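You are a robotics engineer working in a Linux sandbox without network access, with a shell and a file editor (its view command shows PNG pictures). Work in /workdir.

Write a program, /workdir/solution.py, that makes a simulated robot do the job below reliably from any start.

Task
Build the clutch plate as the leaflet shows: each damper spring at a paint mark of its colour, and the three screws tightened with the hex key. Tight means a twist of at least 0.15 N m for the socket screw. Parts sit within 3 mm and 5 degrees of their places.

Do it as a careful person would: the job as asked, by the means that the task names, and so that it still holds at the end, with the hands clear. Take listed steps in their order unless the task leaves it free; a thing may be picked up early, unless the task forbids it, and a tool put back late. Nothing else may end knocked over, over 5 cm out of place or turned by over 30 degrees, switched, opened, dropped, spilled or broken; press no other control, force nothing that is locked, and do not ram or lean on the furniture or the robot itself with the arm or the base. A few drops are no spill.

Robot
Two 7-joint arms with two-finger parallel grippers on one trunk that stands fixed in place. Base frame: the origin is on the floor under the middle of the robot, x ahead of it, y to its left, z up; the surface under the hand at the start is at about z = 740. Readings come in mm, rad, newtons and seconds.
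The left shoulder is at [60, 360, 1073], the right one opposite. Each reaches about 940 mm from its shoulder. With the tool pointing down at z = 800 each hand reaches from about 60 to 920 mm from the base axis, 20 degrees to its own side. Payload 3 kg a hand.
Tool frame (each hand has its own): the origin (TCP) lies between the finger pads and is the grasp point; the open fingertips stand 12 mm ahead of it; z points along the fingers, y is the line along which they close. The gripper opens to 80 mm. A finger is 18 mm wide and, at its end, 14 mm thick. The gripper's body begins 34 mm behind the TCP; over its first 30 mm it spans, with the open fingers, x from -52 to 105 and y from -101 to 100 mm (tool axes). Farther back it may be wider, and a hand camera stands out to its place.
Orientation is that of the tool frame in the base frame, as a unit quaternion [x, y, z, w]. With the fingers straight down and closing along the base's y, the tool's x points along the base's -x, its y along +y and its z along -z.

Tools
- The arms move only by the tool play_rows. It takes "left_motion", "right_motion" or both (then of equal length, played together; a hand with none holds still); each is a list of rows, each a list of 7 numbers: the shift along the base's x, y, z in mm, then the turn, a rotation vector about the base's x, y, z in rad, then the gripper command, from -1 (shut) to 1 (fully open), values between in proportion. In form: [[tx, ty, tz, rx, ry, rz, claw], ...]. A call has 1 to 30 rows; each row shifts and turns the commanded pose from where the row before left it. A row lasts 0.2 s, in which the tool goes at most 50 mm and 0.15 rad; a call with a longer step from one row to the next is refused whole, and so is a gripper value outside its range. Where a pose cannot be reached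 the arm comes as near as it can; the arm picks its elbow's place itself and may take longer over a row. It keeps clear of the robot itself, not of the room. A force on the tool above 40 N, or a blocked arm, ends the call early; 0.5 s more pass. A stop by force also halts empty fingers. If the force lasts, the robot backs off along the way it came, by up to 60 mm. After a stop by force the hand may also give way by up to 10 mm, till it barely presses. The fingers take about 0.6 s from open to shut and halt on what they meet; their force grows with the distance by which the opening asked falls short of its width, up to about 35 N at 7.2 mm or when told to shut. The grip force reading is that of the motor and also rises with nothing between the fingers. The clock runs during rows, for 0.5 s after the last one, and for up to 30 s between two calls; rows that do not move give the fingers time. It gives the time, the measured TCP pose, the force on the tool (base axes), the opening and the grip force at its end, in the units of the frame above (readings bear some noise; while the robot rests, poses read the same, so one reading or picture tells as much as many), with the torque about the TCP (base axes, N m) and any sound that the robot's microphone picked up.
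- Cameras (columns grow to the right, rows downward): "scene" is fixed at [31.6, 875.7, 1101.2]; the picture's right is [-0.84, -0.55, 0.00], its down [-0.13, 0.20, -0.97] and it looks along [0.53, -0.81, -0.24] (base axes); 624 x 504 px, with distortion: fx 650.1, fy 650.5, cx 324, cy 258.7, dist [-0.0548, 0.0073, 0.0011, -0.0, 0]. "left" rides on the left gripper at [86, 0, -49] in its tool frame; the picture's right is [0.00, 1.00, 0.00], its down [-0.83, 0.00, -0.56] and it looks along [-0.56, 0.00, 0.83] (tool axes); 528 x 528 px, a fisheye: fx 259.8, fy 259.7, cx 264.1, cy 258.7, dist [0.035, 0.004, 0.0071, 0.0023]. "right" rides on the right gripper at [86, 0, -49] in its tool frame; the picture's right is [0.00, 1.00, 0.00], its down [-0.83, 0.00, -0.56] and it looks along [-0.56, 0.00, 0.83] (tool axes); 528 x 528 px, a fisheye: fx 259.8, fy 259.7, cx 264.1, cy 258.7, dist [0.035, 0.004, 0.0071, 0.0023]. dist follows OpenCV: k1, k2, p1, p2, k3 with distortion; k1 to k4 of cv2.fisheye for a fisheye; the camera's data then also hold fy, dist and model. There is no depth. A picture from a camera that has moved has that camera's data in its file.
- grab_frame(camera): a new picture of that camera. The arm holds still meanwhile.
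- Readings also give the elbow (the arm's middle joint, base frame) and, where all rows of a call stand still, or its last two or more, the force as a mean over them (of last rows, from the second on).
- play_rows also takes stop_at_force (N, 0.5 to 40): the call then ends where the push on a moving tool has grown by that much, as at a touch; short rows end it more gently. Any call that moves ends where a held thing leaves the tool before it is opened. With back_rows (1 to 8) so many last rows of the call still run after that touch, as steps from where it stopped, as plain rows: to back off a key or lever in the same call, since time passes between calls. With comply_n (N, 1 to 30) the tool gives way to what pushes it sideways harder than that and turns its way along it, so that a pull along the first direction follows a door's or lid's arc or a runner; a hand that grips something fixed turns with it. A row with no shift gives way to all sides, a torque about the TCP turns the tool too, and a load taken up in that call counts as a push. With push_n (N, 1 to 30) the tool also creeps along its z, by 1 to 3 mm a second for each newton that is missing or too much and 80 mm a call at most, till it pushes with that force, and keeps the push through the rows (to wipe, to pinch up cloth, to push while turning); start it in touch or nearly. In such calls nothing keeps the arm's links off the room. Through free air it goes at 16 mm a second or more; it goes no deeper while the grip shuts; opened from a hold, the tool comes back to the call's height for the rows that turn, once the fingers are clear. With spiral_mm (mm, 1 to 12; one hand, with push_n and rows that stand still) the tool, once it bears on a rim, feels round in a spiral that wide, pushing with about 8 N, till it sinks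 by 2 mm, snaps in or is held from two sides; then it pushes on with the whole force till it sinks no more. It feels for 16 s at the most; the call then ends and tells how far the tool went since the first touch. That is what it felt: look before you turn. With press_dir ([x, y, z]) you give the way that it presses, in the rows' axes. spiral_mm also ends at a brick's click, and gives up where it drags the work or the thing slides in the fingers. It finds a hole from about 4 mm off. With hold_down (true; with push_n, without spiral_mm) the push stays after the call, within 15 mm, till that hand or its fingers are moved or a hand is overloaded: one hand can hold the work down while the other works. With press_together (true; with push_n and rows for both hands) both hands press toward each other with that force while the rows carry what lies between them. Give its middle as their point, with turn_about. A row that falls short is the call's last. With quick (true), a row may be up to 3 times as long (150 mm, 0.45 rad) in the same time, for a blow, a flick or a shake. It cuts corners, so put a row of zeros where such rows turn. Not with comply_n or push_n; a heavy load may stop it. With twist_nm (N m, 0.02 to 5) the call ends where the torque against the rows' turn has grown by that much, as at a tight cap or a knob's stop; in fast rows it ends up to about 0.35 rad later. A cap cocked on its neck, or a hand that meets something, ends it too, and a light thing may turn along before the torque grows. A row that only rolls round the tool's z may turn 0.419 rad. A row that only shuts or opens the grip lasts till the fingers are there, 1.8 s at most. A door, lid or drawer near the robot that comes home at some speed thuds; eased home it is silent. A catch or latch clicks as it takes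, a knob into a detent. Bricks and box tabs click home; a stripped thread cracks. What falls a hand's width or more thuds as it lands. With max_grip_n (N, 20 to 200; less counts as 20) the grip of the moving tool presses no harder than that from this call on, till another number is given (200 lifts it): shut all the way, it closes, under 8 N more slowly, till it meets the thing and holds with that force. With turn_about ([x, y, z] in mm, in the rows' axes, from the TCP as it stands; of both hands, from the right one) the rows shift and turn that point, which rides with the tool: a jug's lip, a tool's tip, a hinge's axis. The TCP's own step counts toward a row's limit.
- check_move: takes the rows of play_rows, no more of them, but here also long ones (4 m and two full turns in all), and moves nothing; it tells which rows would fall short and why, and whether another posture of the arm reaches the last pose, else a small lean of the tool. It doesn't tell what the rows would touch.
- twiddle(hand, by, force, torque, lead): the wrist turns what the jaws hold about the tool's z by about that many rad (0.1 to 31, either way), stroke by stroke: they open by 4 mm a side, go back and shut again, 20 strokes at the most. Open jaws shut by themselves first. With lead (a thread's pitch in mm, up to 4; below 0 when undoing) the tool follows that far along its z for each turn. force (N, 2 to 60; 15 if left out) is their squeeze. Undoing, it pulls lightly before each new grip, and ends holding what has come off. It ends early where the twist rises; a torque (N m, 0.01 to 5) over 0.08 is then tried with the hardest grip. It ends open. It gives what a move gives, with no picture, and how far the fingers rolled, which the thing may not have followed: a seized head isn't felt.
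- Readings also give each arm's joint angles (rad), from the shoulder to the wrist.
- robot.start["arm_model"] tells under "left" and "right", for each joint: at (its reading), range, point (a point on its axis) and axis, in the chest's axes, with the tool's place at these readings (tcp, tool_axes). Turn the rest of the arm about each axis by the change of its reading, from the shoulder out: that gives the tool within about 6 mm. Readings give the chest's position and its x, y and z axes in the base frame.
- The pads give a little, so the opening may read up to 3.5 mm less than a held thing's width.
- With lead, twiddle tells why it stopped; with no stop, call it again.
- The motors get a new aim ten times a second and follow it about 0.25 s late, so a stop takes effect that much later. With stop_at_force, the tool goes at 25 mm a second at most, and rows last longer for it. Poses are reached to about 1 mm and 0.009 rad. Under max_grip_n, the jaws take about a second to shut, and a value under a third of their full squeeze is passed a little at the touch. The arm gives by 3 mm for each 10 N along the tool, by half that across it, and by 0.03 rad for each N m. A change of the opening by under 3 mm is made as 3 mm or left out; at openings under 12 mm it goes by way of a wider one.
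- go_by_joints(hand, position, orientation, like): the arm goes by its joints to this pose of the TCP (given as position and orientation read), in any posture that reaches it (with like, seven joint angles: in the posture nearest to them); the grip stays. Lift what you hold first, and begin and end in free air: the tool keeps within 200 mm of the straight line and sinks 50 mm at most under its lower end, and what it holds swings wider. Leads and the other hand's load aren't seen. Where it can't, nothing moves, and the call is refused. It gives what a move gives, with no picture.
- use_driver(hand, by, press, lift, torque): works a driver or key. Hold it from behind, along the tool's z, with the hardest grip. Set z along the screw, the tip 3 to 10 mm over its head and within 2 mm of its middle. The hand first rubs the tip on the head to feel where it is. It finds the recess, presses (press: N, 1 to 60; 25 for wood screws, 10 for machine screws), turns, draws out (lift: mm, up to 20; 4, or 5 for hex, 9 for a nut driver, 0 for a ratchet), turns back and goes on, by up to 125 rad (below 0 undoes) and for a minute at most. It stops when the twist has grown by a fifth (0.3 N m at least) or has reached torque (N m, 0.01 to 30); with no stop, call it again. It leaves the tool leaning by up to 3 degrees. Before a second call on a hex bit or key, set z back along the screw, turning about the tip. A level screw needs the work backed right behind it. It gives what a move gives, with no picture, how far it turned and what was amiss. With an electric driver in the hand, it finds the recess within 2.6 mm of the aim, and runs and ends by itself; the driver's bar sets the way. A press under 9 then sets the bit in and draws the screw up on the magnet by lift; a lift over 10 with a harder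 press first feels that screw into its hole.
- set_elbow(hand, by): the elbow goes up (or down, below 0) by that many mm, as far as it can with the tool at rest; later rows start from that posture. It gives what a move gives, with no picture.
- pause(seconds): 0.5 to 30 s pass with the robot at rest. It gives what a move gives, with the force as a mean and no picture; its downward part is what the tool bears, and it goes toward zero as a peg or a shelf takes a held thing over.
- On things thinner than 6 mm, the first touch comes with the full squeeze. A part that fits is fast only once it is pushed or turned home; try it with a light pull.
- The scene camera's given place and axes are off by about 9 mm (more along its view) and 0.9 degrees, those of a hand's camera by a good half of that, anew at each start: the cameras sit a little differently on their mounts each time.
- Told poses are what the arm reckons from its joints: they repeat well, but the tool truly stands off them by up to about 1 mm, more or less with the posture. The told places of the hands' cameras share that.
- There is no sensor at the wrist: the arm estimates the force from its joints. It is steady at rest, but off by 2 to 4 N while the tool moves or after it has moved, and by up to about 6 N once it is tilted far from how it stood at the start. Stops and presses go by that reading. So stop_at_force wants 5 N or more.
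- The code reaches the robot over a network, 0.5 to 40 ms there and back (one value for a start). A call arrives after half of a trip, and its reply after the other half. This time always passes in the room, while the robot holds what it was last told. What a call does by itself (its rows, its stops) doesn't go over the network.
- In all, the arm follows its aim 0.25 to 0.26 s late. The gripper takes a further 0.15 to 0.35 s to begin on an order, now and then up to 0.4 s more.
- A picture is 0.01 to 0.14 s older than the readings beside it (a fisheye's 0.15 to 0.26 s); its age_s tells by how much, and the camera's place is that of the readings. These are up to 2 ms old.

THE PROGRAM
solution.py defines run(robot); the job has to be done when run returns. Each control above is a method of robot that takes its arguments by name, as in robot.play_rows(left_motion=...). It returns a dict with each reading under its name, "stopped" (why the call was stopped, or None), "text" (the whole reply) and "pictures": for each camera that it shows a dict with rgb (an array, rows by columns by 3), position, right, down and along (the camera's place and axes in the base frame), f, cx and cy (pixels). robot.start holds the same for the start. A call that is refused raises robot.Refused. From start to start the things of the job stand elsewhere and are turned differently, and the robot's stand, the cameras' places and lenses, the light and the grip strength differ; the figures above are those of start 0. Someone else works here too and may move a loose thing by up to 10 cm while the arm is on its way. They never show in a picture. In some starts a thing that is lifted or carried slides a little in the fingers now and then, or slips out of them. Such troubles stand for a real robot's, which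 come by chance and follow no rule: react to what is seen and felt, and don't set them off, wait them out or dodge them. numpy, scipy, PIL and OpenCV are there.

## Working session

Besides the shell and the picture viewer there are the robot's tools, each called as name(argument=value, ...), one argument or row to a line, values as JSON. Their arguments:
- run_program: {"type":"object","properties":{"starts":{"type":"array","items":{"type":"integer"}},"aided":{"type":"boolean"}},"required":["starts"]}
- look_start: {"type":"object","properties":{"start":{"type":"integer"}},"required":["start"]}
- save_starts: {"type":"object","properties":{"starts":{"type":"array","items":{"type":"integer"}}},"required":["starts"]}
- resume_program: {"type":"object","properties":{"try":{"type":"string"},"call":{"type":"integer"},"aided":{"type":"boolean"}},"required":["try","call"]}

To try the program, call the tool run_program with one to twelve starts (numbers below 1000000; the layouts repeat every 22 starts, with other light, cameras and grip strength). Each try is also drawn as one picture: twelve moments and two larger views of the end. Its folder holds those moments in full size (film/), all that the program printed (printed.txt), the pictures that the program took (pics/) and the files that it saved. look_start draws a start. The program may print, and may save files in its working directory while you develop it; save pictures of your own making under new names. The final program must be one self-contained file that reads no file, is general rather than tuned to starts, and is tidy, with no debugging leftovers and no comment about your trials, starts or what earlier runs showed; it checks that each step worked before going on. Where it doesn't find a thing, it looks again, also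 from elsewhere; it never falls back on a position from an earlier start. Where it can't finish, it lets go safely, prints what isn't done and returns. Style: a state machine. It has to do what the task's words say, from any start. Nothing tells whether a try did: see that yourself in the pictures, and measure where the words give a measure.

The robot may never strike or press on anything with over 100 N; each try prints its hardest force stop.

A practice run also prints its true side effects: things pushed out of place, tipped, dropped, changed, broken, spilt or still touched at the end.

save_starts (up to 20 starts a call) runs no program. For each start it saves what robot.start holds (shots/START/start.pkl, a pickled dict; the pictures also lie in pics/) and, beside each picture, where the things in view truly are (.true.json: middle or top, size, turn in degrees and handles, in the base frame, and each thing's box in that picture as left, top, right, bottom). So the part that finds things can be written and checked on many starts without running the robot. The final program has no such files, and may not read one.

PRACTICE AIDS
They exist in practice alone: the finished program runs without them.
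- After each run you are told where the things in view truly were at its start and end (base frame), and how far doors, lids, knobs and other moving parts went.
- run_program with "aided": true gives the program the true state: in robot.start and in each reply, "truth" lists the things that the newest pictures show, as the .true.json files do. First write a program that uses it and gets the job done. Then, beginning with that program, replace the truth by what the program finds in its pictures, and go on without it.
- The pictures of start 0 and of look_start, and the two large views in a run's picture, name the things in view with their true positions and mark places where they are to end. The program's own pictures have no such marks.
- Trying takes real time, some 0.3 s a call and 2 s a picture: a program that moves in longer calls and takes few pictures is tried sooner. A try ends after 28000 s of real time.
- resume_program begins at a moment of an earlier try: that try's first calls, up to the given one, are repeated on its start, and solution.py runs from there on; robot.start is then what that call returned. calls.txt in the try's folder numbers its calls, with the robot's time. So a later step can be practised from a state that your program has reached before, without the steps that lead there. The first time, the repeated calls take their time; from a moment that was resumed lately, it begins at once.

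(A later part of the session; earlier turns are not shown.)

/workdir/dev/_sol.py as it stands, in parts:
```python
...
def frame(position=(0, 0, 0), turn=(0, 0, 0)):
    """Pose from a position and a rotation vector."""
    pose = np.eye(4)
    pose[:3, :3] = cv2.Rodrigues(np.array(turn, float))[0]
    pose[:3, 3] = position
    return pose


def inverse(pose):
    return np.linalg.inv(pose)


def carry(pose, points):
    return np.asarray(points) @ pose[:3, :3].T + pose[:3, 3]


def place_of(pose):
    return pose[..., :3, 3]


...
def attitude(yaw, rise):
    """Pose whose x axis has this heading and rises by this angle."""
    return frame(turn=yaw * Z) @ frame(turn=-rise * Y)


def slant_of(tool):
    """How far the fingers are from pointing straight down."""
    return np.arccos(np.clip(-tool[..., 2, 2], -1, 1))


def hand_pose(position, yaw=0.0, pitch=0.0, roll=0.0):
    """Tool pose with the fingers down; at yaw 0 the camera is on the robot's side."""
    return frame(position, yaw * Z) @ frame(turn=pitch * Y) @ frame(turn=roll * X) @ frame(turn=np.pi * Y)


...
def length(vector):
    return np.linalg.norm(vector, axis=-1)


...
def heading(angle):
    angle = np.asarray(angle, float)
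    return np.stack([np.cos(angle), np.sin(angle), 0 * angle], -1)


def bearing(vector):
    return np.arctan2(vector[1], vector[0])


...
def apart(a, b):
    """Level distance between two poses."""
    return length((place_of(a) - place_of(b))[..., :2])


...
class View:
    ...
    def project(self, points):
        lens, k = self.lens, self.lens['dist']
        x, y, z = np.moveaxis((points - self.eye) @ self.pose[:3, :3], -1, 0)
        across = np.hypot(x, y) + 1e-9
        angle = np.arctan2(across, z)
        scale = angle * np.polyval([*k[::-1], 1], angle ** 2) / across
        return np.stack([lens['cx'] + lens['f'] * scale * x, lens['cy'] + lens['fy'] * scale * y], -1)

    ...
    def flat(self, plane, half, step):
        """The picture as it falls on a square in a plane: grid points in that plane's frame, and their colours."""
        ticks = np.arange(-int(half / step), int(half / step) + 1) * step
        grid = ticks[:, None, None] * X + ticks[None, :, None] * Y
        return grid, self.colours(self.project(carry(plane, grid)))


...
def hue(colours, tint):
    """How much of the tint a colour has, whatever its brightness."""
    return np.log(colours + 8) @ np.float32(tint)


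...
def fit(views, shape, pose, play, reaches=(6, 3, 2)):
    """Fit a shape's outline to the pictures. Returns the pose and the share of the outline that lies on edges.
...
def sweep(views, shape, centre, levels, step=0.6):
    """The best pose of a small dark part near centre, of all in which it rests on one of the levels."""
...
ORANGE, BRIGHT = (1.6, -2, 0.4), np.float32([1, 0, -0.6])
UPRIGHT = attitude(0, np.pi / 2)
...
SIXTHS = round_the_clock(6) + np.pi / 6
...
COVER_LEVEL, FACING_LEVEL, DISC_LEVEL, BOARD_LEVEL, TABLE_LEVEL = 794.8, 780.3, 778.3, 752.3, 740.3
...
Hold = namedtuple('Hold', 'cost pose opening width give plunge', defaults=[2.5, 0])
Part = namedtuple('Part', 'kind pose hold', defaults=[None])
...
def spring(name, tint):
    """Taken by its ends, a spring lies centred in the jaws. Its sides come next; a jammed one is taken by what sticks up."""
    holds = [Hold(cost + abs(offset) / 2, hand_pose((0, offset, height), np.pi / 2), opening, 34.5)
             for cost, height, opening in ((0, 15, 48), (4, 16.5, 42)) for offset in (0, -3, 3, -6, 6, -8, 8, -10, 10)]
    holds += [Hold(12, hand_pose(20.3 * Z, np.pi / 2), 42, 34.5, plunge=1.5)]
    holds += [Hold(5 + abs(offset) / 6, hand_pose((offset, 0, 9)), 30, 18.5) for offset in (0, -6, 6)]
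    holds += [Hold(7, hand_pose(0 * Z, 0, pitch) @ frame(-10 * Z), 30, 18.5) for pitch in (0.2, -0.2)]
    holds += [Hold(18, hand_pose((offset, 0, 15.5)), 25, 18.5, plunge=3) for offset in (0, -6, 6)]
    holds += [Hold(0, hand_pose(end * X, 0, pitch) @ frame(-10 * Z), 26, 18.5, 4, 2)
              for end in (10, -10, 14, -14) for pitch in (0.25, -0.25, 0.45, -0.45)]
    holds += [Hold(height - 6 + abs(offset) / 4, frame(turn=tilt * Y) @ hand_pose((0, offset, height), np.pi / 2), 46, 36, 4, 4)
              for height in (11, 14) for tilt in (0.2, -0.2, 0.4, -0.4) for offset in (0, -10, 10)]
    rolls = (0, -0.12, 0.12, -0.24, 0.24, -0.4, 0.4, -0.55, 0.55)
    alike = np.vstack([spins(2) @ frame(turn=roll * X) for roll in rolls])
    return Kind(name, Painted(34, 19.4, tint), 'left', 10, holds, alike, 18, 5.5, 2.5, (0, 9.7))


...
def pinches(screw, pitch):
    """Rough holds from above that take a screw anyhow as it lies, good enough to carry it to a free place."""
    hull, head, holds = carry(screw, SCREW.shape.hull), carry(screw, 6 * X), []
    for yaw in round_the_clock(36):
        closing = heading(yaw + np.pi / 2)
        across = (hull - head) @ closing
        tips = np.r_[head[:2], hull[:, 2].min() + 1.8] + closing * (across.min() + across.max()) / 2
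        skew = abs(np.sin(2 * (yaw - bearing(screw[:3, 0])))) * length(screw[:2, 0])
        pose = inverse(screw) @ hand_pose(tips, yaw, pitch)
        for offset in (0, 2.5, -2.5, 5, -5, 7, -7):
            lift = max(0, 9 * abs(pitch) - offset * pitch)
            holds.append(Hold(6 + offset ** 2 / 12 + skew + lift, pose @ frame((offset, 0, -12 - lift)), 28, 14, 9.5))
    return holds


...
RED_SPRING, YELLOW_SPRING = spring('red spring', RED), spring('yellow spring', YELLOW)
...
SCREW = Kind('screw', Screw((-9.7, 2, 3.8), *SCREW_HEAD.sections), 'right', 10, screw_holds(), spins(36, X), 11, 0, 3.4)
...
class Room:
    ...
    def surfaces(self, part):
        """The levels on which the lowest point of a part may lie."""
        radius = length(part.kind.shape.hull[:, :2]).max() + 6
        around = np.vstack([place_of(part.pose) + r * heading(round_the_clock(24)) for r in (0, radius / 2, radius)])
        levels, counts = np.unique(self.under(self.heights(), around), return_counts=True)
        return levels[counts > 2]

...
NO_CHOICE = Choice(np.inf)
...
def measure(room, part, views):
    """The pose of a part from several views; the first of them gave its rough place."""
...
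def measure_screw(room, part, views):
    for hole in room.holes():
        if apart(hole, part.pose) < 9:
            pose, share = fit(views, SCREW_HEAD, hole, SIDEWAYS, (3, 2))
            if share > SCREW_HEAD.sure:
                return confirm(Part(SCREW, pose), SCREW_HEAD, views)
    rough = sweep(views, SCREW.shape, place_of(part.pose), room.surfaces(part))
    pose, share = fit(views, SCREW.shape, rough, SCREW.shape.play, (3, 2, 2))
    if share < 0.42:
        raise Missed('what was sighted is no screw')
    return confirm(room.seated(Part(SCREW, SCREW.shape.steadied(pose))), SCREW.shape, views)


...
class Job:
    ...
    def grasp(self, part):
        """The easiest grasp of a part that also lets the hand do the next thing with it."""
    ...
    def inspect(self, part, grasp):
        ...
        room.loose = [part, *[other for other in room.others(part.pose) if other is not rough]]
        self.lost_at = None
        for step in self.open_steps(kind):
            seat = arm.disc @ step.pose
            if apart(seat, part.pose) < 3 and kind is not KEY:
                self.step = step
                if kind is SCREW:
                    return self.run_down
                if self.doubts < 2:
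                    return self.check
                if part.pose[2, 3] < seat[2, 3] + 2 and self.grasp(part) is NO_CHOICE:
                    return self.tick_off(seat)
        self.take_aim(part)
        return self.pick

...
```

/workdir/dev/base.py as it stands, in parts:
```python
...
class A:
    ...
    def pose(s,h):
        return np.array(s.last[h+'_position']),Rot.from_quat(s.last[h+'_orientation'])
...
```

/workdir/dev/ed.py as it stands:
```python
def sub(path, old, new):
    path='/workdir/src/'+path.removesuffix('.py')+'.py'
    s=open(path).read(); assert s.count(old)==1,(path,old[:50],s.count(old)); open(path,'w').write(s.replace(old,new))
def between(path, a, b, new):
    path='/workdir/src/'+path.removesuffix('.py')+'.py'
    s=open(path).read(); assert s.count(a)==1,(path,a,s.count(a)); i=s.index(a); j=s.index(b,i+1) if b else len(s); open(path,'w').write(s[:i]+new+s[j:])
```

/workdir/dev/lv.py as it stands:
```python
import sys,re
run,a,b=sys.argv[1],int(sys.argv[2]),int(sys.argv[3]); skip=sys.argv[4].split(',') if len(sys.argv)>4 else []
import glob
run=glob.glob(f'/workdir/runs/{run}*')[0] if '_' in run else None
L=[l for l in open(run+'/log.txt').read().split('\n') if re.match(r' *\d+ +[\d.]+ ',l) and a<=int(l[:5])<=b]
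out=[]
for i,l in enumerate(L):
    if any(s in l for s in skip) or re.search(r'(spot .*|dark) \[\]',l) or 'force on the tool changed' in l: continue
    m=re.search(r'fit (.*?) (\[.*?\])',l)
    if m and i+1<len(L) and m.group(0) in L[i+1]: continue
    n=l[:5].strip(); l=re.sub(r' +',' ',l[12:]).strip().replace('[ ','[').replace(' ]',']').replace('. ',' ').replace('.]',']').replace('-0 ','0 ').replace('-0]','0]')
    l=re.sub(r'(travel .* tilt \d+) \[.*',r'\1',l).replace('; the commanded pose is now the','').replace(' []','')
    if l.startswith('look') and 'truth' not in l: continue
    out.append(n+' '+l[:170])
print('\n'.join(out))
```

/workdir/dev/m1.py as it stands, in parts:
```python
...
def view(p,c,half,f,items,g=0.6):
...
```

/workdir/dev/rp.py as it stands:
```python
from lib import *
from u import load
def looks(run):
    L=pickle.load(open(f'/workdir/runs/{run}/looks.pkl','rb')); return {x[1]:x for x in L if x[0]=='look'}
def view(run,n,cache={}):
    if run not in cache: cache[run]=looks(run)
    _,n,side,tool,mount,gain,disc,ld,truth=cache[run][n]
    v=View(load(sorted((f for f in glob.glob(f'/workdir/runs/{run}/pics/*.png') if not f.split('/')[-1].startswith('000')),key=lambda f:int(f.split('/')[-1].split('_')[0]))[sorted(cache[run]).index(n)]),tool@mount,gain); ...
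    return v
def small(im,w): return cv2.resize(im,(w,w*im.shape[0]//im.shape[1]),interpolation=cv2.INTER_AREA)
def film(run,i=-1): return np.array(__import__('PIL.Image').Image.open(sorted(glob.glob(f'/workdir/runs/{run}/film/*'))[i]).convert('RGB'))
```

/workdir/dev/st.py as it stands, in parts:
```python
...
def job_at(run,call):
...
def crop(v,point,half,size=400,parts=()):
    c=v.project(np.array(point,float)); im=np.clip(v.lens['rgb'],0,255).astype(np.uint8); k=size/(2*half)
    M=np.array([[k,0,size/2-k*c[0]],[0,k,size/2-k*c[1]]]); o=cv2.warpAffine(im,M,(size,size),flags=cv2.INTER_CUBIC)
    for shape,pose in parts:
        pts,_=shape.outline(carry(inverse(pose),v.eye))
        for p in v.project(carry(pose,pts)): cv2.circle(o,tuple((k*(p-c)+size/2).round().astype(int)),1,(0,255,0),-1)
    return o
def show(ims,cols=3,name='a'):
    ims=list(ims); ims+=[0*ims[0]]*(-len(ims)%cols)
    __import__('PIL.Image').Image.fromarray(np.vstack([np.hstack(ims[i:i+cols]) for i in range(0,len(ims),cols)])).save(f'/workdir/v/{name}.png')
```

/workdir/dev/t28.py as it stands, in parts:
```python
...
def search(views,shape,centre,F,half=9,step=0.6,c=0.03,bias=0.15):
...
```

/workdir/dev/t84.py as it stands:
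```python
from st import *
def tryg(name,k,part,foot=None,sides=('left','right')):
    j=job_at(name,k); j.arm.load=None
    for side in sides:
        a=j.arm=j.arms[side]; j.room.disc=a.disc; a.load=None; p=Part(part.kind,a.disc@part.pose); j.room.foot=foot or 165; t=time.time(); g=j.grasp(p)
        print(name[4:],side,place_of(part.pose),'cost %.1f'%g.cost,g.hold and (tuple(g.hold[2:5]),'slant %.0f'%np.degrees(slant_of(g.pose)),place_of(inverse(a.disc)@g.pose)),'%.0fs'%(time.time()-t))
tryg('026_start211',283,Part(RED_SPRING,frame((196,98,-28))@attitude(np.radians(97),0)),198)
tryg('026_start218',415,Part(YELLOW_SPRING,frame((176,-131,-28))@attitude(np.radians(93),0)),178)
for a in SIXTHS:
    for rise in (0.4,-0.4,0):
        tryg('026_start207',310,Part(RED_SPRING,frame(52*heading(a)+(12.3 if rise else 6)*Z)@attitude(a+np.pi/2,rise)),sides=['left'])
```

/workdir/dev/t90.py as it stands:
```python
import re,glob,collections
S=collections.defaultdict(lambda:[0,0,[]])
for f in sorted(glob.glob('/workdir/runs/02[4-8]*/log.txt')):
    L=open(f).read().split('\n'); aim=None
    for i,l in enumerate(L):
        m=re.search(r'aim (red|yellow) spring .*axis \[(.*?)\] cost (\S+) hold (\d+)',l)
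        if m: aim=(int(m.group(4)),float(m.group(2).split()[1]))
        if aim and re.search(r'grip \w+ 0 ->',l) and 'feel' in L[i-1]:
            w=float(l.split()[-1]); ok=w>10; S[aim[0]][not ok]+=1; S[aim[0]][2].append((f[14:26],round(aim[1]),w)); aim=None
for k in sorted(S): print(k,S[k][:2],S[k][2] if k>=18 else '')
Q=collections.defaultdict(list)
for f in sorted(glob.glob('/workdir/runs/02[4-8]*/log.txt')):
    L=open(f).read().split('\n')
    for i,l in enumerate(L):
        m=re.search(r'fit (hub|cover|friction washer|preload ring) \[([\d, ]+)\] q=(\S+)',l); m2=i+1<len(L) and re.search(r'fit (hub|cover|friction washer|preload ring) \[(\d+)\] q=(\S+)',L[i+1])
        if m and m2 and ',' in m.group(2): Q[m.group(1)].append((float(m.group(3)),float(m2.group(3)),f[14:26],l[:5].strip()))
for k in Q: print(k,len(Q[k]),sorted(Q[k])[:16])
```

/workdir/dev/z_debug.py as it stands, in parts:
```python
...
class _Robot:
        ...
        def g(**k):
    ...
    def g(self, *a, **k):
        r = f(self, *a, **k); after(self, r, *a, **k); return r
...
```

View /workdir/v/a.png

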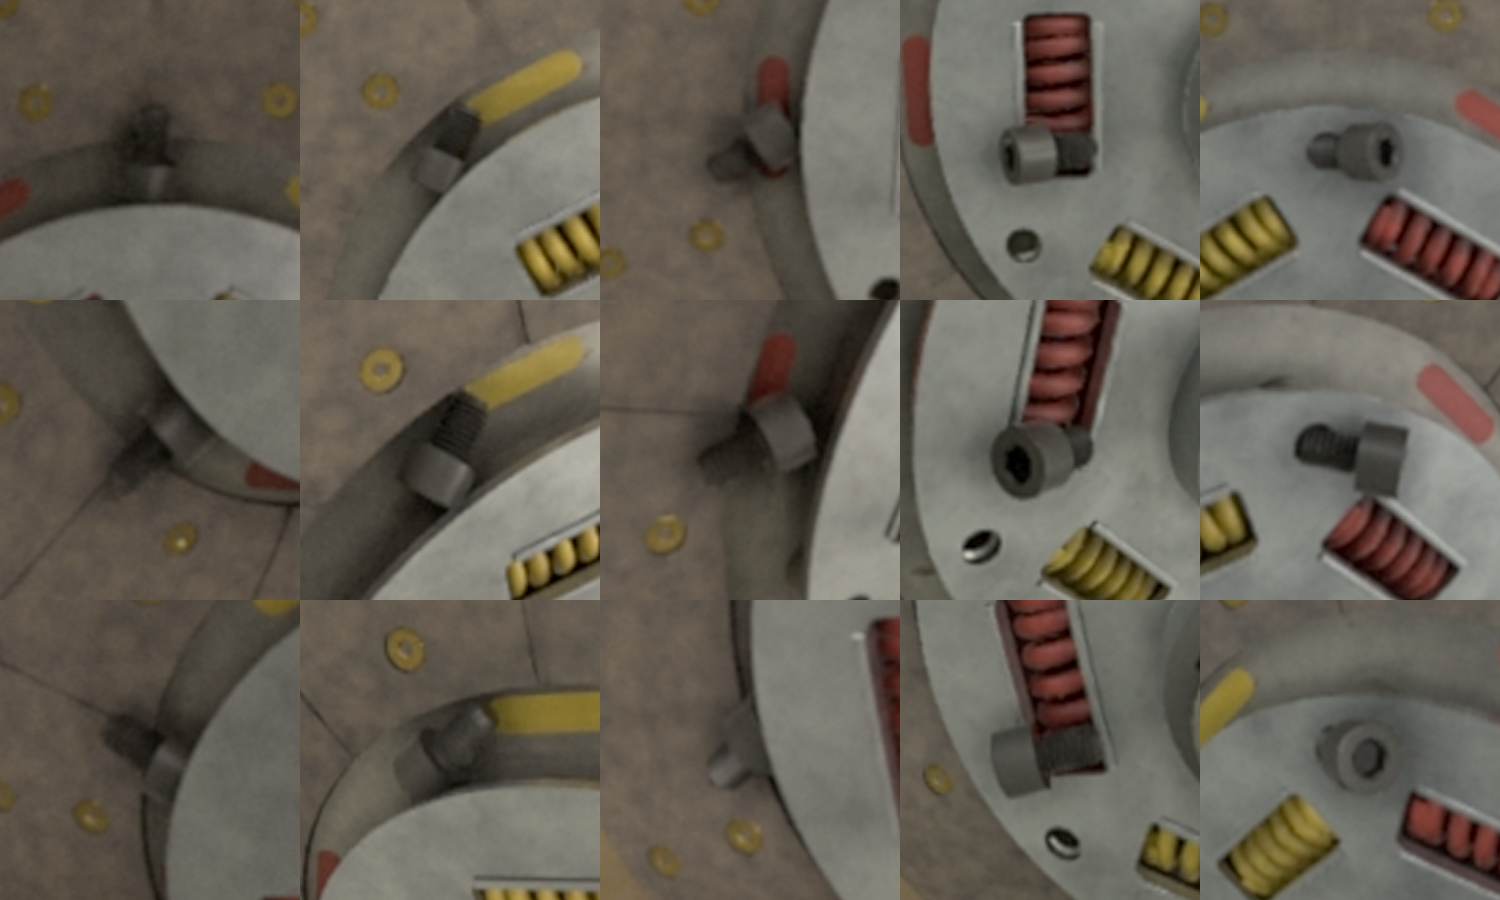

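```bash
cd /workdir/dev; python - <<'E'
from ed import *
sub('d_parts','''        for offset in (0, 2.5, -2.5, 5, -5, 7, -7):
            lift = max(0, 9 * abs(pitch) - offset * pitch)
''','''        for offset, step in product((0, 2.5, -2.5, 5, -5, 7, -7, 8.5, -8.5), (0, 1.8)):
            lift = max(0, 9 * abs(pitch) - offset * pitch) + step
''')
sub('h_job','''    rough = sweep(views, SCREW.shape, place_of(part.pose), room.surfaces(part))
''','''    levels = room.surfaces(part)
    sunken = COVER_LEVEL - np.array([2, 4]) if COVER_LEVEL < levels.max() + 1 else []
    rough = sweep(views, SCREW.shape, place_of(part.pose), np.r_[levels, sunken])
''')
E
cat > t94.py <<'E'
from st import *
ims=[]
for run,ns,p in (('029_start244',(905,908,913),(701,-110,790)),('029_start253',(752,755,758),(533,-36,790)),('029_start256',(651,654,659),(554,-120,790)),('029_start251',(545,548,551),(509,-133,804)),('029_start258',(761,764,767),(475,29,804))):
    j=job_at(run,ns[0]); V=[view(run,n) for n in ns]; j.room.loose=[]; t=time.time()
    try: part=measure(j.room,Part(SCREW,frame(p)@UPRIGHT),V)
    except Missed as e: print(run,e); continue
    print(run,place_of(part.pose),np.degrees([bearing(part.pose[:3,0]),np.arcsin(part.pose[2,0])]),fit(V,SCREW.shape,part.pose,[.1,.1,.1,0,0,0],(2,))[1],'%.1fs'%(time.time()-t))
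    ims+=[crop(v,place_of(part.pose),40,240,[(SCREW.shape,part.pose)]) for v in V]
    for side in j.arms:
        a=j.arm=j.arms[side]; j.room.disc=a.disc; a.load=None; t=time.time(); g=j.grasp(part)
        print('   ',side,'cost %.1f'%g.cost,g.hold and (round(g.hold.cost,1),tuple(g.hold[2:5]),'slant %.0f'%np.degrees(slant_of(g.pose)),'tips in screw',carry(inverse(part.pose)@g.pose,12*Z),'closing',(inverse(part.pose)@g.pose)[:3,1]),'%.0fs'%(time.time()-t))
show(ims,6)
E
OMP_NUM_THREADS=1 python t94.py
```

```text
029_start244 [ 704.21 -107.5   784.66] [51.15  1.15] 0.4975609756097561 1.3s
    left cost 33.9 (np.float64(14.1), (28, 14, 9.5), 'slant 0', 'tips in screw', array([-2.46, -1.29, -2.71]), 'closing', array([-0.15,  0.99,  0.  ])) 1s
    right cost 32.8 (np.float64(14.1), (28, 14, 9.5), 'slant 0', 'tips in screw', array([-2.46, -1.29, -2.71]), 'closing', array([-0.15,  0.99,  0.  ])) 1s
029_start253 [535.53 -38.04 784.55] [-24.89  15.47] 0.5969387755102041 1.3s
    left cost 34.3 (np.float64(14.6), (28, 14, 9.5), 'slant 0', 'tips in screw', array([-2.59, -5.76, -2.03]), 'closing', array([-0.87,  0.42,  0.24])) 1s
    right cost 34.3 (np.float64(14.3), (28, 14, 9.5), 'slant 0', 'tips in screw', array([-1.98, -6.89, -2.2 ]), 'closing', array([-0.93,  0.26,  0.26])) 1s
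029_start256 [ 552.85 -119.82  784.66] [122.38   1.15] 0.4857142857142857 1.1s
    left cost 28.7 (np.float64(12.8), (28, 14, 9.5), 'slant 0', 'tips in screw', array([-1.09,  1.99, -2.74]), 'closing', array([-0.54, -0.84,  0.01])) 1s
    right cost 28.8 (np.float64(12.8), (28, 14, 9.5), 'slant 0', 'tips in screw', array([-1.09,  1.99, -2.74]), 'closing', array([ 0.54,  0.84, -0.01])) 1s
029_start251 [ 509.47 -132.89  799.17] [-90.    27.28] 0.5952380952380952 0.9s
    left cost inf None 1s
    right cost 9.2 (2, (22, 12.2, 2.5), 'slant 43', 'tips in screw', array([ 2.44, -0.  ,  1.9 ]), 'closing', array([-0.,  1., -0.])) 2s
029_start258 [476.24  25.02 799.26] [97.05 37.37] 0.715 1.0s
    left cost 10.5 (0, (22, 12.2, 2.5), 'slant 8', 'tips in screw', array([ 2.46, -0.  , -3.54]), 'closing', array([ 0., -1.,  0.])) 5s
    right cost 4.8 (0.3, (22, 12.2, 2.5), 'slant 33', 'tips in screw', array([ 3.46, -0.  , -0.92]), 'closing', array([-0.,  1.,  0.])) 1s
```

View /workdir/v/a.png

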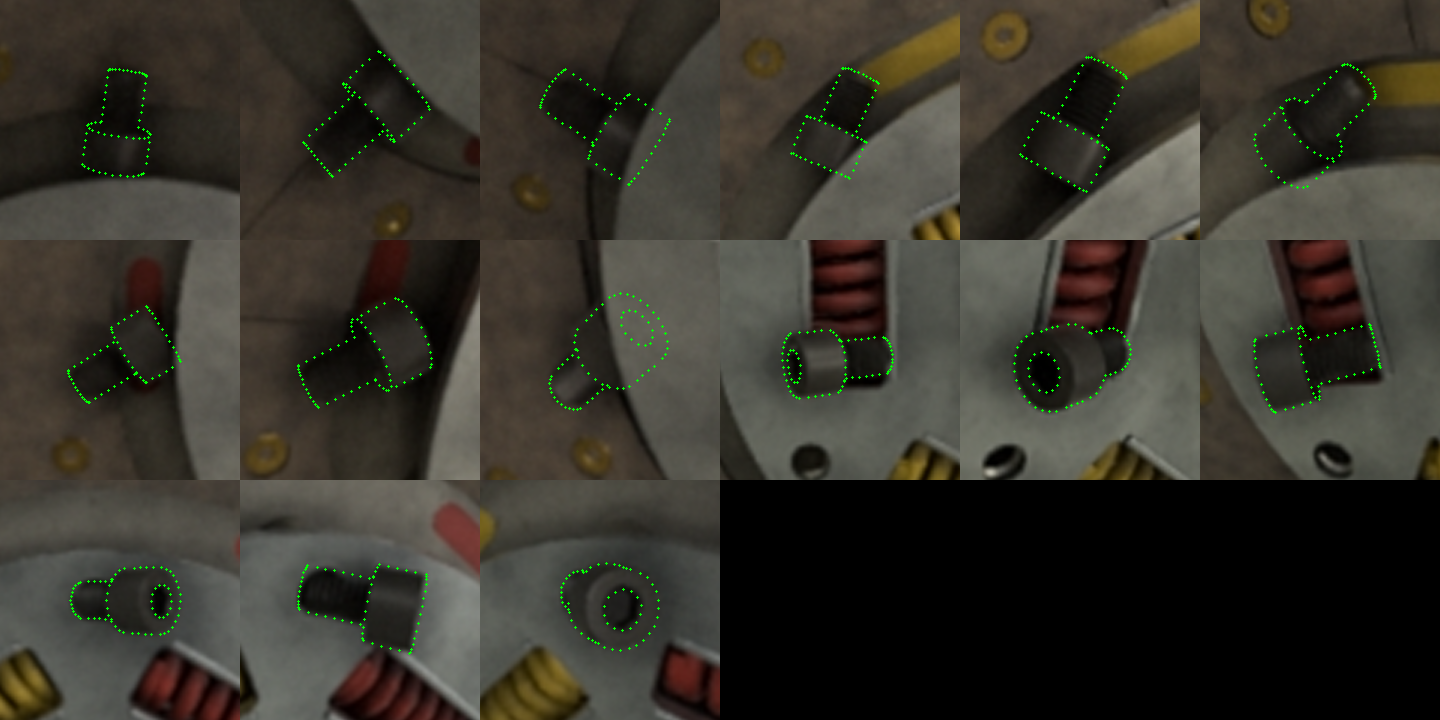

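```bash
cd /workdir; for s in "243 250 322" "250 318 390"; do set -- $s; echo == $1; python dev/lv.py 029_start$1 $2 $3 "spot,STATE recover,fit ,loose,dark" | cut -c1-170 | head -48; done; grep -n -B4 -A3 "force on the tool" runs/029_start258/log.txt | grep -B4 -A3 -i "above\|over 40\|44" | cut -c1-200 | head -30
```

```text
== 243
250 TROUBLE the red spring does not sit rightly
252 STATE find red spring 11
253 travel left [455.6 -32.6 891.3] yaw 24 tilt 0
257 travel left [481.8 -68.3 845.8] yaw 54 tilt 0
262 travel left [369.1 14.7 845.8] yaw 54 tilt 0
264 aim red spring [401.7 -54.6 790.3] axis [60.1 24.3] cost 21.4 hold 40 0 slant 16 truth [([402.0, -54.0, 790.0], 23)]
264 STATE pick red spring 11
265 grip left 26 -> 26.0
268 travel left [405.2 -43.8 837.6] yaw -123 tilt 16
270 aim red spring [401.8 -54.5 789.9] axis [59 24.6] cost 21.2 hold 42 0 slant 12 truth [([402.0, -54.0, 790.0], 23)]
270 grip left 26 -> 26.0
272 feel [406.7 -42.2 803.4] off [-0.1 -0.5 0.2] F [-0.1, 2.3, 2.0] w 26.0
273 grip left 0 -> 18.8
274 ! play_rows stopped in row 2 (left hand): the held thing left the tool
274 TROUBLE the left arm did not get to its place
276 STATE find red spring 11
277 travel left [433.9 -45.4 1028.8] yaw 0 tilt 0
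280 travel left [447.8 -87.8 895.8] yaw -33 tilt 0
283 travel left [393.2 -133.9 845.8] yaw -33 tilt 0
288 travel left [468.8 -16 845.8] yaw -33 tilt 0
290 STATE check red spring 11
290 grip left 0 -> 0.0
293 travel left [402.1 -54.2 818] yaw -30 tilt 0
294 feel [402.1 -54.2 800] off [0.4 -0.1 18] F [-0.6, 1.2, 1.7] w 0.0
295 pat 12.0
297 travel left [454 -87.6 862.8] yaw -30 tilt 0
299 TROUBLE the red spring does not sit rightly
301 STATE find red spring 11
302 travel left [371 -102.4 889.1] yaw -119 tilt 0
305 travel left [320.3 -49.6 845.8] yaw -119 tilt 0
310 travel left [442.5 -117.9 845.8] yaw -119 tilt 0
312 STATE check red spring 11
312 grip left 0 -> 0.0
315 travel left [402.1 -54.2 818] yaw -120 tilt 0
316 feel [402.1 -54.2 800] off [1 -0.9 16.5] F [-1.1, 2.5, 4.0] w 0.0
317 pat 10.6
318 travel left [368.9 -106.2 862.8] yaw -120 tilt 0
320 TROUBLE the red spring does not sit rightly
320 SKIPPED red spring
320 STATE next_step yellow spring 10
320 STATE find yellow spring 10
321 travel left [292.3 68.3 860.8] yaw -118 tilt 0
== 250
318 TROUBLE the yellow spring does not sit rightly
320 STATE find yellow spring 10
321 travel left [524.1 -55.2 891.8] yaw -115 tilt 0
325 travel left [469.3 -6.7 848.6] yaw -115 tilt 0
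330 travel left [596.6 -64.8 848.6] yaw -115 tilt 0
332 aim yellow spring [543.2 -5 791.2] axis [60.3 24.2] cost 20.6 hold 40 0 slant 16 truth [([543.0, -5.0, 790.0], 24)]
332 STATE pick yellow spring 10
333 grip left 26 -> 25.9
336 travel left [550.8 3.6 838.5] yaw -116 tilt 16
338 aim yellow spring [543.3 -5.2 791.1] axis [59.6 24.3] cost 20.5 hold 40 0 slant 16 truth [([543.0, -5.0, 790.0], 24)]
338 grip left 26 -> 25.9
340 feel [550.9 3.3 804.4] off [0 -0.2 0.8] F [-2.7, 2.5, 3.8] w 25.9
341 grip left 0 -> 18.5
344 look left [550.6 3 834.4] w 0.0 truth-load [-0.3 1.4 -30.2] y-119.0 t33
344 TROUBLE the yellow spring is no longer rightly in the jaws
346 ! play_rows stopped in row 1 (left hand): the held thing left the tool
346 STATE find yellow spring 10
348 travel left [574.3 6.2 1031.6] yaw 0 tilt 0
351 travel left [588.3 -31.1 898.6] yaw -33 tilt 0
354 travel left [535.6 -77.2 848.6] yaw -33 tilt 0
357 travel left [611.3 40.6 848.6] yaw -33 tilt 0
359 STATE check yellow spring 10
359 grip left 0 -> 0.0
361 travel left [542.5 -6.3 818] yaw -30 tilt 0
362 feel [542.5 -6.3 800] off [0.9 0.1 18.3] F [-1.1, 1.7, 3.7] w 0.0
363 pat 12.3
364 travel left [593.9 -32.6 865.6] yaw -30 tilt 0
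366 TROUBLE the yellow spring does not sit rightly
368 STATE find yellow spring 10
369 travel left [524 -54.1 892.6] yaw -115 tilt 0
373 travel left [469.1 -7.6 848.6] yaw -115 tilt 0
378 travel left [596.4 -65.9 848.6] yaw -115 tilt 0
380 STATE check yellow spring 10
380 grip left 0 -> 0.0
383 travel left [542.5 -6.3 818] yaw -120 tilt 0
384 feel [542.5 -6.3 800] off [1.1 -0.8 16.9] F [-2.0, 0.6, 4.9] w 0.0
385 pat 11.0
386 travel left [516.4 -57.9 865.6] yaw -120 tilt 0
388 TROUBLE the yellow spring does not sit rightly
388 SKIPPED yellow spring
388 STATE next_step yellow spring 9
388 STATE find yellow spring 9
389 travel left [522.6 -55.2 892.2] yaw -116 tilt 0
159- 120  151.5   feel [547.3 -31.9 800. ] off [ 0.5 -0.1  5.9] F [-0.6, -0.1, 1.2] w 0.0
160- 121  152.4   pat -0.1
161- 122  154.2   travel left [546.8 -95.6 863.2] yaw -90 tilt 0 [ 0.7  0.6  0.   1.7 -0.   0.8 -0.8]
--
191- 141  177.3   grip left 44.6 -> 44.6
192- 142  178.2 STATE check red spring 12
193- 143  179.6   grip left 0 -> 0.0
194- 146  183.2   travel left [592.5  46.  818. ] yaw -150 tilt 0 [ 0.5  0.6  0.   1.9 -0.   0.6 -2.1]
--
313- 237  275.6   feel [592.5  46.  800. ] off [ 1.2 -0.3  6.1] F [-0.5, 2.0, -1.2] w 0.0
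314- 238  276.7   pat 0.2
315- 240  278.9   travel left [537.   14.8 863.2] yaw -150 tilt 0 [ 0.6  0.4  0.   2.1 -0.   0.6 -2. ]
--
345- 259  300.3   grip left 45.0 -> 44.9
346- 260  301.2 STATE check red spring 11
347- 261  302.6   grip left 0 -> 0.0
348- 263  304.5   travel left [502.4  46.1 818. ] yaw -30 tilt 0 [ 0.6  0.4  0.   2.2 -0.   0.5  0.1]
--
413- 309  349.6    fit red spring [309] q=0.56 [503.1  46.6 789.6] d [ 0.7  0.2 -0.1] deg [-0.  0. -0.]
414- 309  349.6   aim red spring [502.4  46.5 789.6] axis [60.1 21.3] cost 26.8 hold 65 10.5 slant 2 truth [([502.0, 46.0, 790.0], 23)]
415- 309  349.6   grip left 46 -> 45.9
416- 311  353.9   feel [494.   51.8 799.6] off [0.6 0.2 3.8] F [-4.3, 1.9, 7.6] w 45.9
417: 312  355.6    ! play_rows stopped in row 1 (left hand): the force on the tool passed its limit at 44 N (the readings []
418- 312  355.6   grip left 0 -> 0.0
419- 313  357.6   grip left 46 -> 46.2
420- 313  357.6 TROUBLE the jaws did not close rightly on the red spring
--
447- 339  384.8   look left [506.1  58.3 832.8] w 18.8 truth-load [-0.   0.3  0.5] y-118.0 t17
448- 339  384.8 STATE place red spring 11
449- 341  388.8   travel left [601.  310.  784.8] yaw 0 tilt 26 [-0.   0.7  0.1  1.8 -0.1  1.1  0.1]
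```

```bash
cd /workdir; sed -e 's/02\[4-8\]/029/' -e '/^Q=/,$d' dev/t90.py > dev/t95.py; python dev/t95.py; grep -h TROUBLE runs/029*/log.txt | cut -c13- | sort | uniq -c | sort -rn; for r in runs/029*; do grep -h -B3 "passed its limit" $r/log.txt | cut -c1-200; done
```

```text
0 [78, 0] 
1 [1, 0] 
3 [1, 0] 
13 [1, 0] 
16 [1, 0] 
18 [0, 3] [('029_start251', -21, 0.0), ('029_start251', 18, 0.0), ('029_start253', -21, 0.0)]
19 [2, 0] [('029_start242', -4, 18.6), ('029_start243', 0, 18.5)]
25 [1, 1] [('029_start250', 24, 0.0), ('029_start253', 28, 17.5)]
29 [1, 0] [('029_start245', 24, 18.9)]
32 [1, 0] [('029_start242', 16, 18.6)]
35 [5, 0] [('029_start242', -23, 18.6), ('029_start243', 25, 18.8), ('029_start244', 22, 18.6), ('029_start245', -25, 18.9), ('029_start248', -7, 18.9)]
37 [7, 0] [('029_start242', -24, 18.6), ('029_start245', -16, 18.5), ('029_start250', 28, 18.5), ('029_start251', -34, 19.1), ('029_start253', -24, 18.6), ('029_start256', -22, 18.9), ('029_start258', 20, 18.8)]
40 [3, 0] [('029_start243', 22, 18.8), ('029_start250', 24, 18.5), ('029_start253', 23, 18.6)]
42 [2, 0] [('029_start243', 25, 18.8), ('029_start248', 24, 18.9)]
62 [2, 0] [('029_start244', 27, 37.0), ('029_start248', 25, 37.2)]
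63 [1, 0] [('029_start248', 25, 37.2)]
66 [1, 1] [('029_start250', 20, 0.0), ('029_start258', -26, 36.6)]
     33 TROUBLE the red spring does not sit rightly
     28 TROUBLE the right arm was stopped on its way
     20 TROUBLE the yellow spring does not sit rightly
     20 TROUBLE no screw is within reach
      8 TROUBLE the left arm was stopped on its way
      6 TROUBLE the cover does not sit rightly
      4 TROUBLE the jaws did not close rightly on the yellow spring
      2 TROUBLE what was sighted is no screw
      2 TROUBLE the screw is not where it was seen
      2 TROUBLE the screw cannot be grasped there
      2 TROUBLE the jaws did not close rightly on the red spring
      1 TROUBLE the yellow spring is no longer rightly in the jaws
      1 TROUBLE the screw is no longer rightly in the jaws
      1 TROUBLE the left arm did not get to its place
      1 TROUBLE the jaws did not close rightly on the screw
      1 TROUBLE the hub is not where it was seen
      1 TROUBLE the fingers met something on their way to the red spring
 915 1107.3   look left [532.8 -40.8 824.5] w 11.9 truth-load [-0.6 -0.2  0.5] y43.0 t0
 915 1107.3    fit screw [915] q=0.44 [532.8 -40.8 812.4] d [ 0.2 -0.   0.9] deg [ 0. -2. -0.]
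 915 1107.3    fit MARKS [915] q=0.17 [497.3  19.5 778.3] d [-0.2 -0.2  0. ] deg [ 0.  0. -0.]
 917 1109.5    ! play_rows stopped in row 4 (left hand): the force on the tool passed its limit at 40 N (the readings []
 309  349.6   aim red spring [502.4  46.5 789.6] axis [60.1 21.3] cost 26.8 hold 65 10.5 slant 2 truth [([502.0, 46.0, 790.0], 23)]
 309  349.6   grip left 46 -> 45.9
 311  353.9   feel [494.   51.8 799.6] off [0.6 0.2 3.8] F [-4.3, 1.9, 7.6] w 45.9
 312  355.6    ! play_rows stopped in row 1 (left hand): the force on the tool passed its limit at 44 N (the readings []
```

```bash
cd /workdir; python dev/lv.py 029_start250 895 930 "spot,STATE recover,loose,dark" | cut -c1-200; sed -n '914,920p' runs/029_start250/calls.txt | cut -c1-200; grep -h "feel" runs/02[59]*/log.txt | python -c "
import sys,re,numpy as np
F=np.array([[float(x) for x in re.search(r'F \[(.*?)\]',l).group(1).split(',')] for l in sys.stdin]); n=np.linalg.norm(F,axis=1); print(len(n),np.percentile(n,[50,90,99,100]))"; grep -c "passed its limit" runs/02[4-9]*/log.txt | grep -v ":0"
```

```text
896 travel left [449.4 -129.8 841.6] yaw 0 tilt 0
899 travel left [449.4 10.2 841.6] yaw 0 tilt 0
901 fit screw [895, 898, 901] q=0.56 [414.5 -62.6 790] d [0.1 -0.3 0] deg [0 0 0]
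901 fit screw [901] q=0.78 [414.6 -62.5 790.8] d [0.1 0.1 0.8] deg [0 0 0]
901 aim screw [414.5 -62.6 790] axis [-89.7 89.7] cost 0.4 hold 0 0 slant 0 truth [([414.0, -63.0, 790.0], 0)]
901 STATE pick screw 4
902 grip left 22 -> 21.0
903 travel left [414.5 -62.6 835] yaw 0 tilt 0
905 fit screw [895, 898, 901, 905] q=0.53 [414.5 -62.6 790] d [0.3 -0.1 0] deg [0 0 0]
905 fit screw [905] q=0.64 [414.8 -62.7 790.5] d [0.3 -0.1 0.5] deg [0 0 0]
905 aim screw [414.5 -62.6 790] axis [-47.5 89.7] cost 0.4 hold 0 0 slant 0 truth [([414.0, -63.0, 790.0], 0)]
905 grip left 22 -> 21.0
907 feel [414.5 -62.6 803] off [0.2 -0.2 0] F [-1.9, 2.3, 3.6] w 21.0
908 grip left 0 -> 11.9
911 look left [414.5 -62.3 833.3] w 11.9 truth-load [-0.3 0.3 0.7] y45.0 t0
911 fit screw [911] q=0.45 [414.6 -62.3 821.3] d [0.3 0 1] deg [0 -3 0]
911 STATE place screw 4
913 travel left [532.6 -40.9 824.3] yaw 0 tilt 0
915 look left [532.8 -40.8 824.5] w 11.9 truth-load [-0.6 -0.2 0.5] y43.0 t0
915 fit screw [915] q=0.44 [532.8 -40.8 812.4] d [0.2 0 0.9] deg [0 -2 0]
915 fit MARKS [915] q=0.17 [497.3 19.5 778.3] d [-0.2 -0.2 0] deg [0 0 0]
917 ! play_rows stopped in row 4 (left hand): the force on the tool passed its limit at 40 N (the readings
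917 feel [532.6 -40.9 812.8] off [-0.2 -0.9 1.3] F [-0.4, 2.2, 1.9] w 11.9
918 grip left 17.9 -> 17.8
919 STATE quick screw 4
920 grip left 0 -> 0.0
921 travel left [532.4 -40.9 830.3] yaw 0 tilt 0
922 feel [532.4 -40.9 812.3] off [0 0.1 10.4] F [-2.0, 2.4, 1.5] w 0.0
923 pat 4.4
924 grip left 20 -> 19.9
926 fit SCREW_HEAD [926] q=0.60 [531.5 -41.3 800.7] d [-0.9 -0.4 0] deg [0 0 0]
926 STATE next_step screw 3
926 STATE find screw 3
927 travel left [400 470 1250] yaw 0 tilt 0
928 travel right [538.7 -60.4 890.6] yaw 0 tilt 0
930 MISSED the screw is not where it was seen
914 1108.1 s play_rows
915 1109.5 s play_rows
916 1110.7 s play_rows
917 1111.6 s play_rows
918 1112.8 s play_rows
919 1113.5 s play_rows
920 1115.1 s play_rows
1580 [ 1.98116087  3.62849747  7.3125782  11.37057606]
runs/024_start154/log.txt:1
runs/024_start155/log.txt:1
runs/024_start163/log.txt:1
runs/024_start167/log.txt:1
runs/026_start199/log.txt:1
runs/026_start200/log.txt:1
runs/029_start250/log.txt:1
runs/029_start258/log.txt:1
```

```bash
cd /workdir/dev; python - <<'E'
from ed import *
sub('d_parts','Hold(12, hand_pose(20.3 * Z, np.pi / 2)','Hold(22, hand_pose(20.3 * Z, np.pi / 2)')
sub('h_job','''                if self.doubts < 2:
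                    return self.check
                if part.pose[2, 3] < seat[2, 3] + 2 and self.grasp(part) is NO_CHOICE:
''','''                proud = part.pose[2, 3] - seat[2, 3]
                if self.doubts < (2 if proud < 4 else 1):
                    return self.check
                if proud < 2 and self.grasp(part) is NO_CHOICE:
''')
E
cat > t96.py <<'E'
exec(open('/workdir/dev/t84.py').read().split("tryg('026")[0])
for run,k in (('028_start222',410),('028_start227',300)):
  for a in SIXTHS[[0,1,2,3,4,5]]:
    j=job_at(run,k)
    p=Part(RED_SPRING,frame(52*heading(a)+12.3*Z)@attitude(a+np.pi/2,0.43))
    if any(apart(j.room.disc@p.pose,b.pose)<10 for b in j.room.built): continue
    for rise in (0.43,0):
        tryg(run,k,Part(j.todo[0].kind,frame(52*heading(a)+(12.3 if rise else 6)*Z)@attitude(a+np.pi/2,rise)),sides=['left'])
E
OMP_NUM_THREADS=1 python t96.py; cd ..; grep -h " diff" runs/029*/log.txt | grep -v "diff \[\]" | python -c "
import sys,re,collections
c=collections.Counter(round(float(s),1) for l in sys.stdin for s in re.findall(r'\((0\.\d+|1\.0),',l)); print(sorted(c.items()))"; for s in 244 253 256; do python dev/lv.py 029_start$s 0 2000 | grep " diff" | head -8 | cut -c1-120; done
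```

```text
start222 left [ 0.  52.  12.3] cost 21.2 ((26, 18.5, 4), 'slant 12', array([-13.03,  54.14,  27.9 ])) 0s
start222 left [ 0. 52.  6.] cost 26.6 ((42, 34.5, 2.5), 'slant 0', array([ 0. , 52. , 26.3])) 0s
start222 left [-45.03 -26.    12.3 ] cost 20.8 ((26, 18.5, 4), 'slant 17', array([-41.5 , -36.72,  27.72])) 1s
start222 left [-45.03 -26.     6.  ] cost 26.5 ((42, 34.5, 2.5), 'slant 0', array([-45.03, -26.  ,  26.3 ])) 0s
start222 left [ 45.03 -26.    12.3 ] cost 30.0 ((46, 36, 4), 'slant 21', array([ 47.85, -29.5 ,  28.91])) 0s
start222 left [ 45.03 -26.     6.  ] cost inf None 0s
start227 left [ 0.  52.  12.3] cost 21.6 ((26, 18.5, 4), 'slant 12', array([-13.03,  54.14,  27.9 ])) 1s
start227 left [ 0. 52.  6.] cost 26.5 ((42, 34.5, 2.5), 'slant 0', array([ 0. , 52. , 26.3])) 0s
start227 left [-45.03 -26.    12.3 ] cost 21.4 ((26, 18.5, 4), 'slant 12', array([-40.37, -38.36,  27.9 ])) 1s
start227 left [-45.03 -26.     6.  ] cost 26.3 ((42, 34.5, 2.5), 'slant 0', array([-45.03, -26.  ,  26.3 ])) 0s
start227 left [ 45.03 -26.    12.3 ] cost 20.8 ((26, 18.5, 4), 'slant 17', array([ 52.55, -17.58,  27.72])) 1s
start227 left [ 45.03 -26.     6.  ] cost 26.4 ((42, 34.5, 2.5), 'slant 0', array([ 45.03, -26.  ,  26.3 ])) 0s
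[(0.6, 56), (0.7, 45), (0.8, 23), (0.9, 20)]
580 diff [(0.88, [655.0, -114.0])]
611 diff [(0.8, [663.0, -88.0])]
682 diff [(0.84, [754.0, -139.0]), (0.57, [672.0, -36.0])]
841 diff [(0.88, [640.0, 3.0]), (0.56, [672.0, -36.0])]
901 diff [(0.61, [672.0, -36.0]), (0.59, [700.0, -111.0])]
946 diff
952 diff [(0.6, [702.0, -111.0]), (0.59, [673.0, -36.0])]
1043 diff [(0.59, [672.0, -36.0]), (0.59, [702.0, -111.0])]
749 diff [(0.61, [532.0, -35.0])]
885 diff [(0.91, [502.0, 50.0]), (0.56, [532.0, -35.0]), (0.55, [523.0, 19.0])]
986 diff [(0.7, [508.0, 70.0])]
1128 diff [(0.62, [640.0, 85.0]), (0.57, [531.0, -35.0])]
1160 diff [(0.68, [642.0, 85.0]), (0.61, [532.0, -35.0]), (0.61, [523.0, 19.0])]
1231 diff [(0.63, [642.0, 85.0]), (0.56, [532.0, -35.0])]
1237 diff [(0.63, [640.0, 85.0])]
1283 diff [(0.58, [642.0, 85.0])]
536 diff [(0.9, [550.0, -137.0])]
648 diff [(0.7, [554.0, -120.0]), (0.6, [592.0, 34.0])]
817 diff [(0.79, [496.0, 28.0]), (0.75, [554.0, -120.0]), (0.64, [592.0, 34.0])]
930 diff [(0.76, [554.0, -120.0]), (0.68, [589.0, -96.0]), (0.68, [592.0, 34.0])]
948 diff [(0.76, [554.0, -120.0]), (0.66, [592.0, 34.0]), (0.63, [589.0, -96.0])]
1014 diff [(0.71, [554.0, -120.0]), (0.6, [590.0, 36.0]), (0.59, [589.0, -96.0])]
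1060 diff [(0.76, [554.0, -120.0]), (0.65, [592.0, 34.0]), (0.62, [589.0, -96.0])]
1116 diff [(0.73, [554.0, -120.0]), (0.6, [590.0, 36.0]), (0.59, [589.0, -96.0])]
```

```bash
cd /workdir/dev; cat > t97.py <<'E'
from st import *
import re
T,F=[],[]
for d in sorted(glob.glob('/workdir/runs/029*')):
    run=d.split('/')[-1]; ns=[int(l[:5]) for l in open(d+'/log.txt') if ' diff' in l]
    if not ns: continue
    L=looks(run); n0=min(n for n in L if L[n][2]==L[ns[0]][2] and length(place_of(L[n][3])-place_of(L[ns[0]][3]))<2 and n>400)
    before=view(run,n0); c=place_of(before.disc)+10*Z
    for n in ns[:7]:
        v=view(run,n); grid,col=v.flat(frame(c),164,1.5); tone=hue(col,BRIGHT); ground=hue(before.flat(frame(c),164,1.5)[1],BRIGHT)
        scores=ndimage.gaussian_filter(np.clip((ground-tone)/0.25,0,1),3)[16:-16,16:-16]
        S=[t['centre'] for t in v.truth if t['name']=='socket screw']
        for i,j in np.argwhere((scores==ndimage.maximum_filter(scores,13))&(scores>0.15)):
            p=c+grid[i+16,j+16]
            if length((p-c)[:2])>140: continue
            e=min([length(v.project(p)-v.project(np.array(s,float))) for s in S],default=99)
            (T if e<12 else F).append((round(float(scores[i,j]),2),run[-3:],n,(p-c)[:2].round().tolist()))
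print(sorted(T)[:12]); print(sorted(F)[::-1][:14])
E
OMP_NUM_THREADS=1 python t97.py
```

```text
[(0.23, '248', 737, [-134.0, -33.0]), (0.43, '258', 1101, [44.0, -66.0]), (0.44, '258', 1011, [44.0, -66.0]), (0.45, '244', 946, [39.0, -69.0]), (0.46, '248', 1011, [-74.0, -2.0]), (0.47, '253', 986, [-74.0, -2.0]), (0.47, '258', 1017, [44.0, -66.0]), (0.48, '248', 1045, [-74.0, -2.0]), (0.48, '253', 986, [-64.0, -56.0]), (0.5, '258', 1011, [44.0, 64.0]), (0.5, '258', 1101, [44.0, 64.0]), (0.51, '244', 946, [-75.0, -6.0])]
[(0.48, '253', 1160, [-54.0, -16.0]), (0.45, '244', 952, [-56.0, -16.0]), (0.4, '256', 1060, [50.0, -31.0]), (0.4, '253', 1160, [45.0, 27.0]), (0.4, '250', 979, [8.0, 48.0]), (0.4, '245', 834, [-8.0, 52.0]), (0.39, '256', 930, [-6.0, 51.0]), (0.38, '250', 1040, [51.0, -12.0]), (0.38, '250', 1040, [15.0, 49.0]), (0.38, '245', 1023, [39.0, -39.0]), (0.37, '256', 1014, [51.0, -30.0]), (0.37, '256', 930, [48.0, -33.0]), (0.37, '256', 648, [42.0, 42.0]), (0.37, '253', 749, [46.0, 36.0])]
```

```bash
cd /workdir/dev; sed -i 's/ground=hue(before.flat(frame(c),164,1.5)\[1\],BRIGHT)/ground=ndimage.minimum_filter(hue(before.flat(frame(c),164,1.5)[1],BRIGHT),3)/; s/(ground-tone)\/0.25/(ground-tone)\/DEN/; s/^T,F=/DEN=float(sys.argv[1]); T,F=/; s/(T if e<12 else F)/(T if e<12 and min(length(p[:2]-carry(before.disc,70*heading(THIRDS))[:,:2]))>13 else [] if e<12 else F)/' t97.py; for d in 0.25 0.12; do OMP_NUM_THREADS=1 python t97.py $d & done; wait
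```

```text
[(0.35, '253', 986, [-64.0, -57.0]), (0.4, '244', 946, [-46.0, -81.0]), (0.42, '253', 1237, [-63.0, -58.0]), (0.43, '250', 863, [-18.0, -86.0]), (0.43, '253', 885, [-63.0, -57.0]), (0.45, '253', 1231, [-64.0, -57.0]), (0.46, '250', 1195, [-16.0, -92.0]), (0.46, '253', 1128, [-64.0, -57.0]), (0.46, '253', 1160, [-63.0, -57.0]), (0.47, '253', 749, [-63.0, -58.0]), (0.48, '244', 901, [-46.0, -81.0]), (0.48, '244', 952, [-45.0, -81.0])]
[(0.16, '245', 834, [38.0, -92.0])]
[(0.49, '253', 986, [-63.0, -58.0]), (0.53, '253', 1237, [-63.0, -58.0]), (0.55, '244', 946, [-45.0, -81.0]), (0.55, '253', 885, [-63.0, -58.0]), (0.55, '253', 1128, [-63.0, -58.0]), (0.57, '253', 1231, [-63.0, -58.0]), (0.58, '253', 1160, [-63.0, -58.0]), (0.61, '253', 749, [-62.0, -60.0]), (0.64, '244', 901, [-46.0, -81.0]), (0.66, '244', 952, [-45.0, -81.0]), (0.67, '251', 835, [-40.0, 78.0]), (0.68, '250', 863, [-18.0, -93.0])]
[(0.33, '245', 834, [38.0, -92.0]), (0.29, '242', 848, [38.0, -90.0]), (0.27, '253', 749, [136.0, 14.0]), (0.25, '245', 834, [64.0, -88.0]), (0.24, '256', 930, [39.0, -90.0]), (0.23, '251', 990, [-20.0, -2.0]), (0.23, '250', 1040, [39.0, -90.0]), (0.22, '253', 1160, [136.0, 14.0]), (0.22, '251', 957, [-18.0, 3.0]), (0.22, '245', 1023, [39.0, -90.0]), (0.22, '245', 834, [36.0, 61.0]), (0.22, '245', 834, [8.0, 0.0]), (0.2, '250', 1213, [39.0, -90.0]), (0.2, '250', 979, [40.0, -90.0])]
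```

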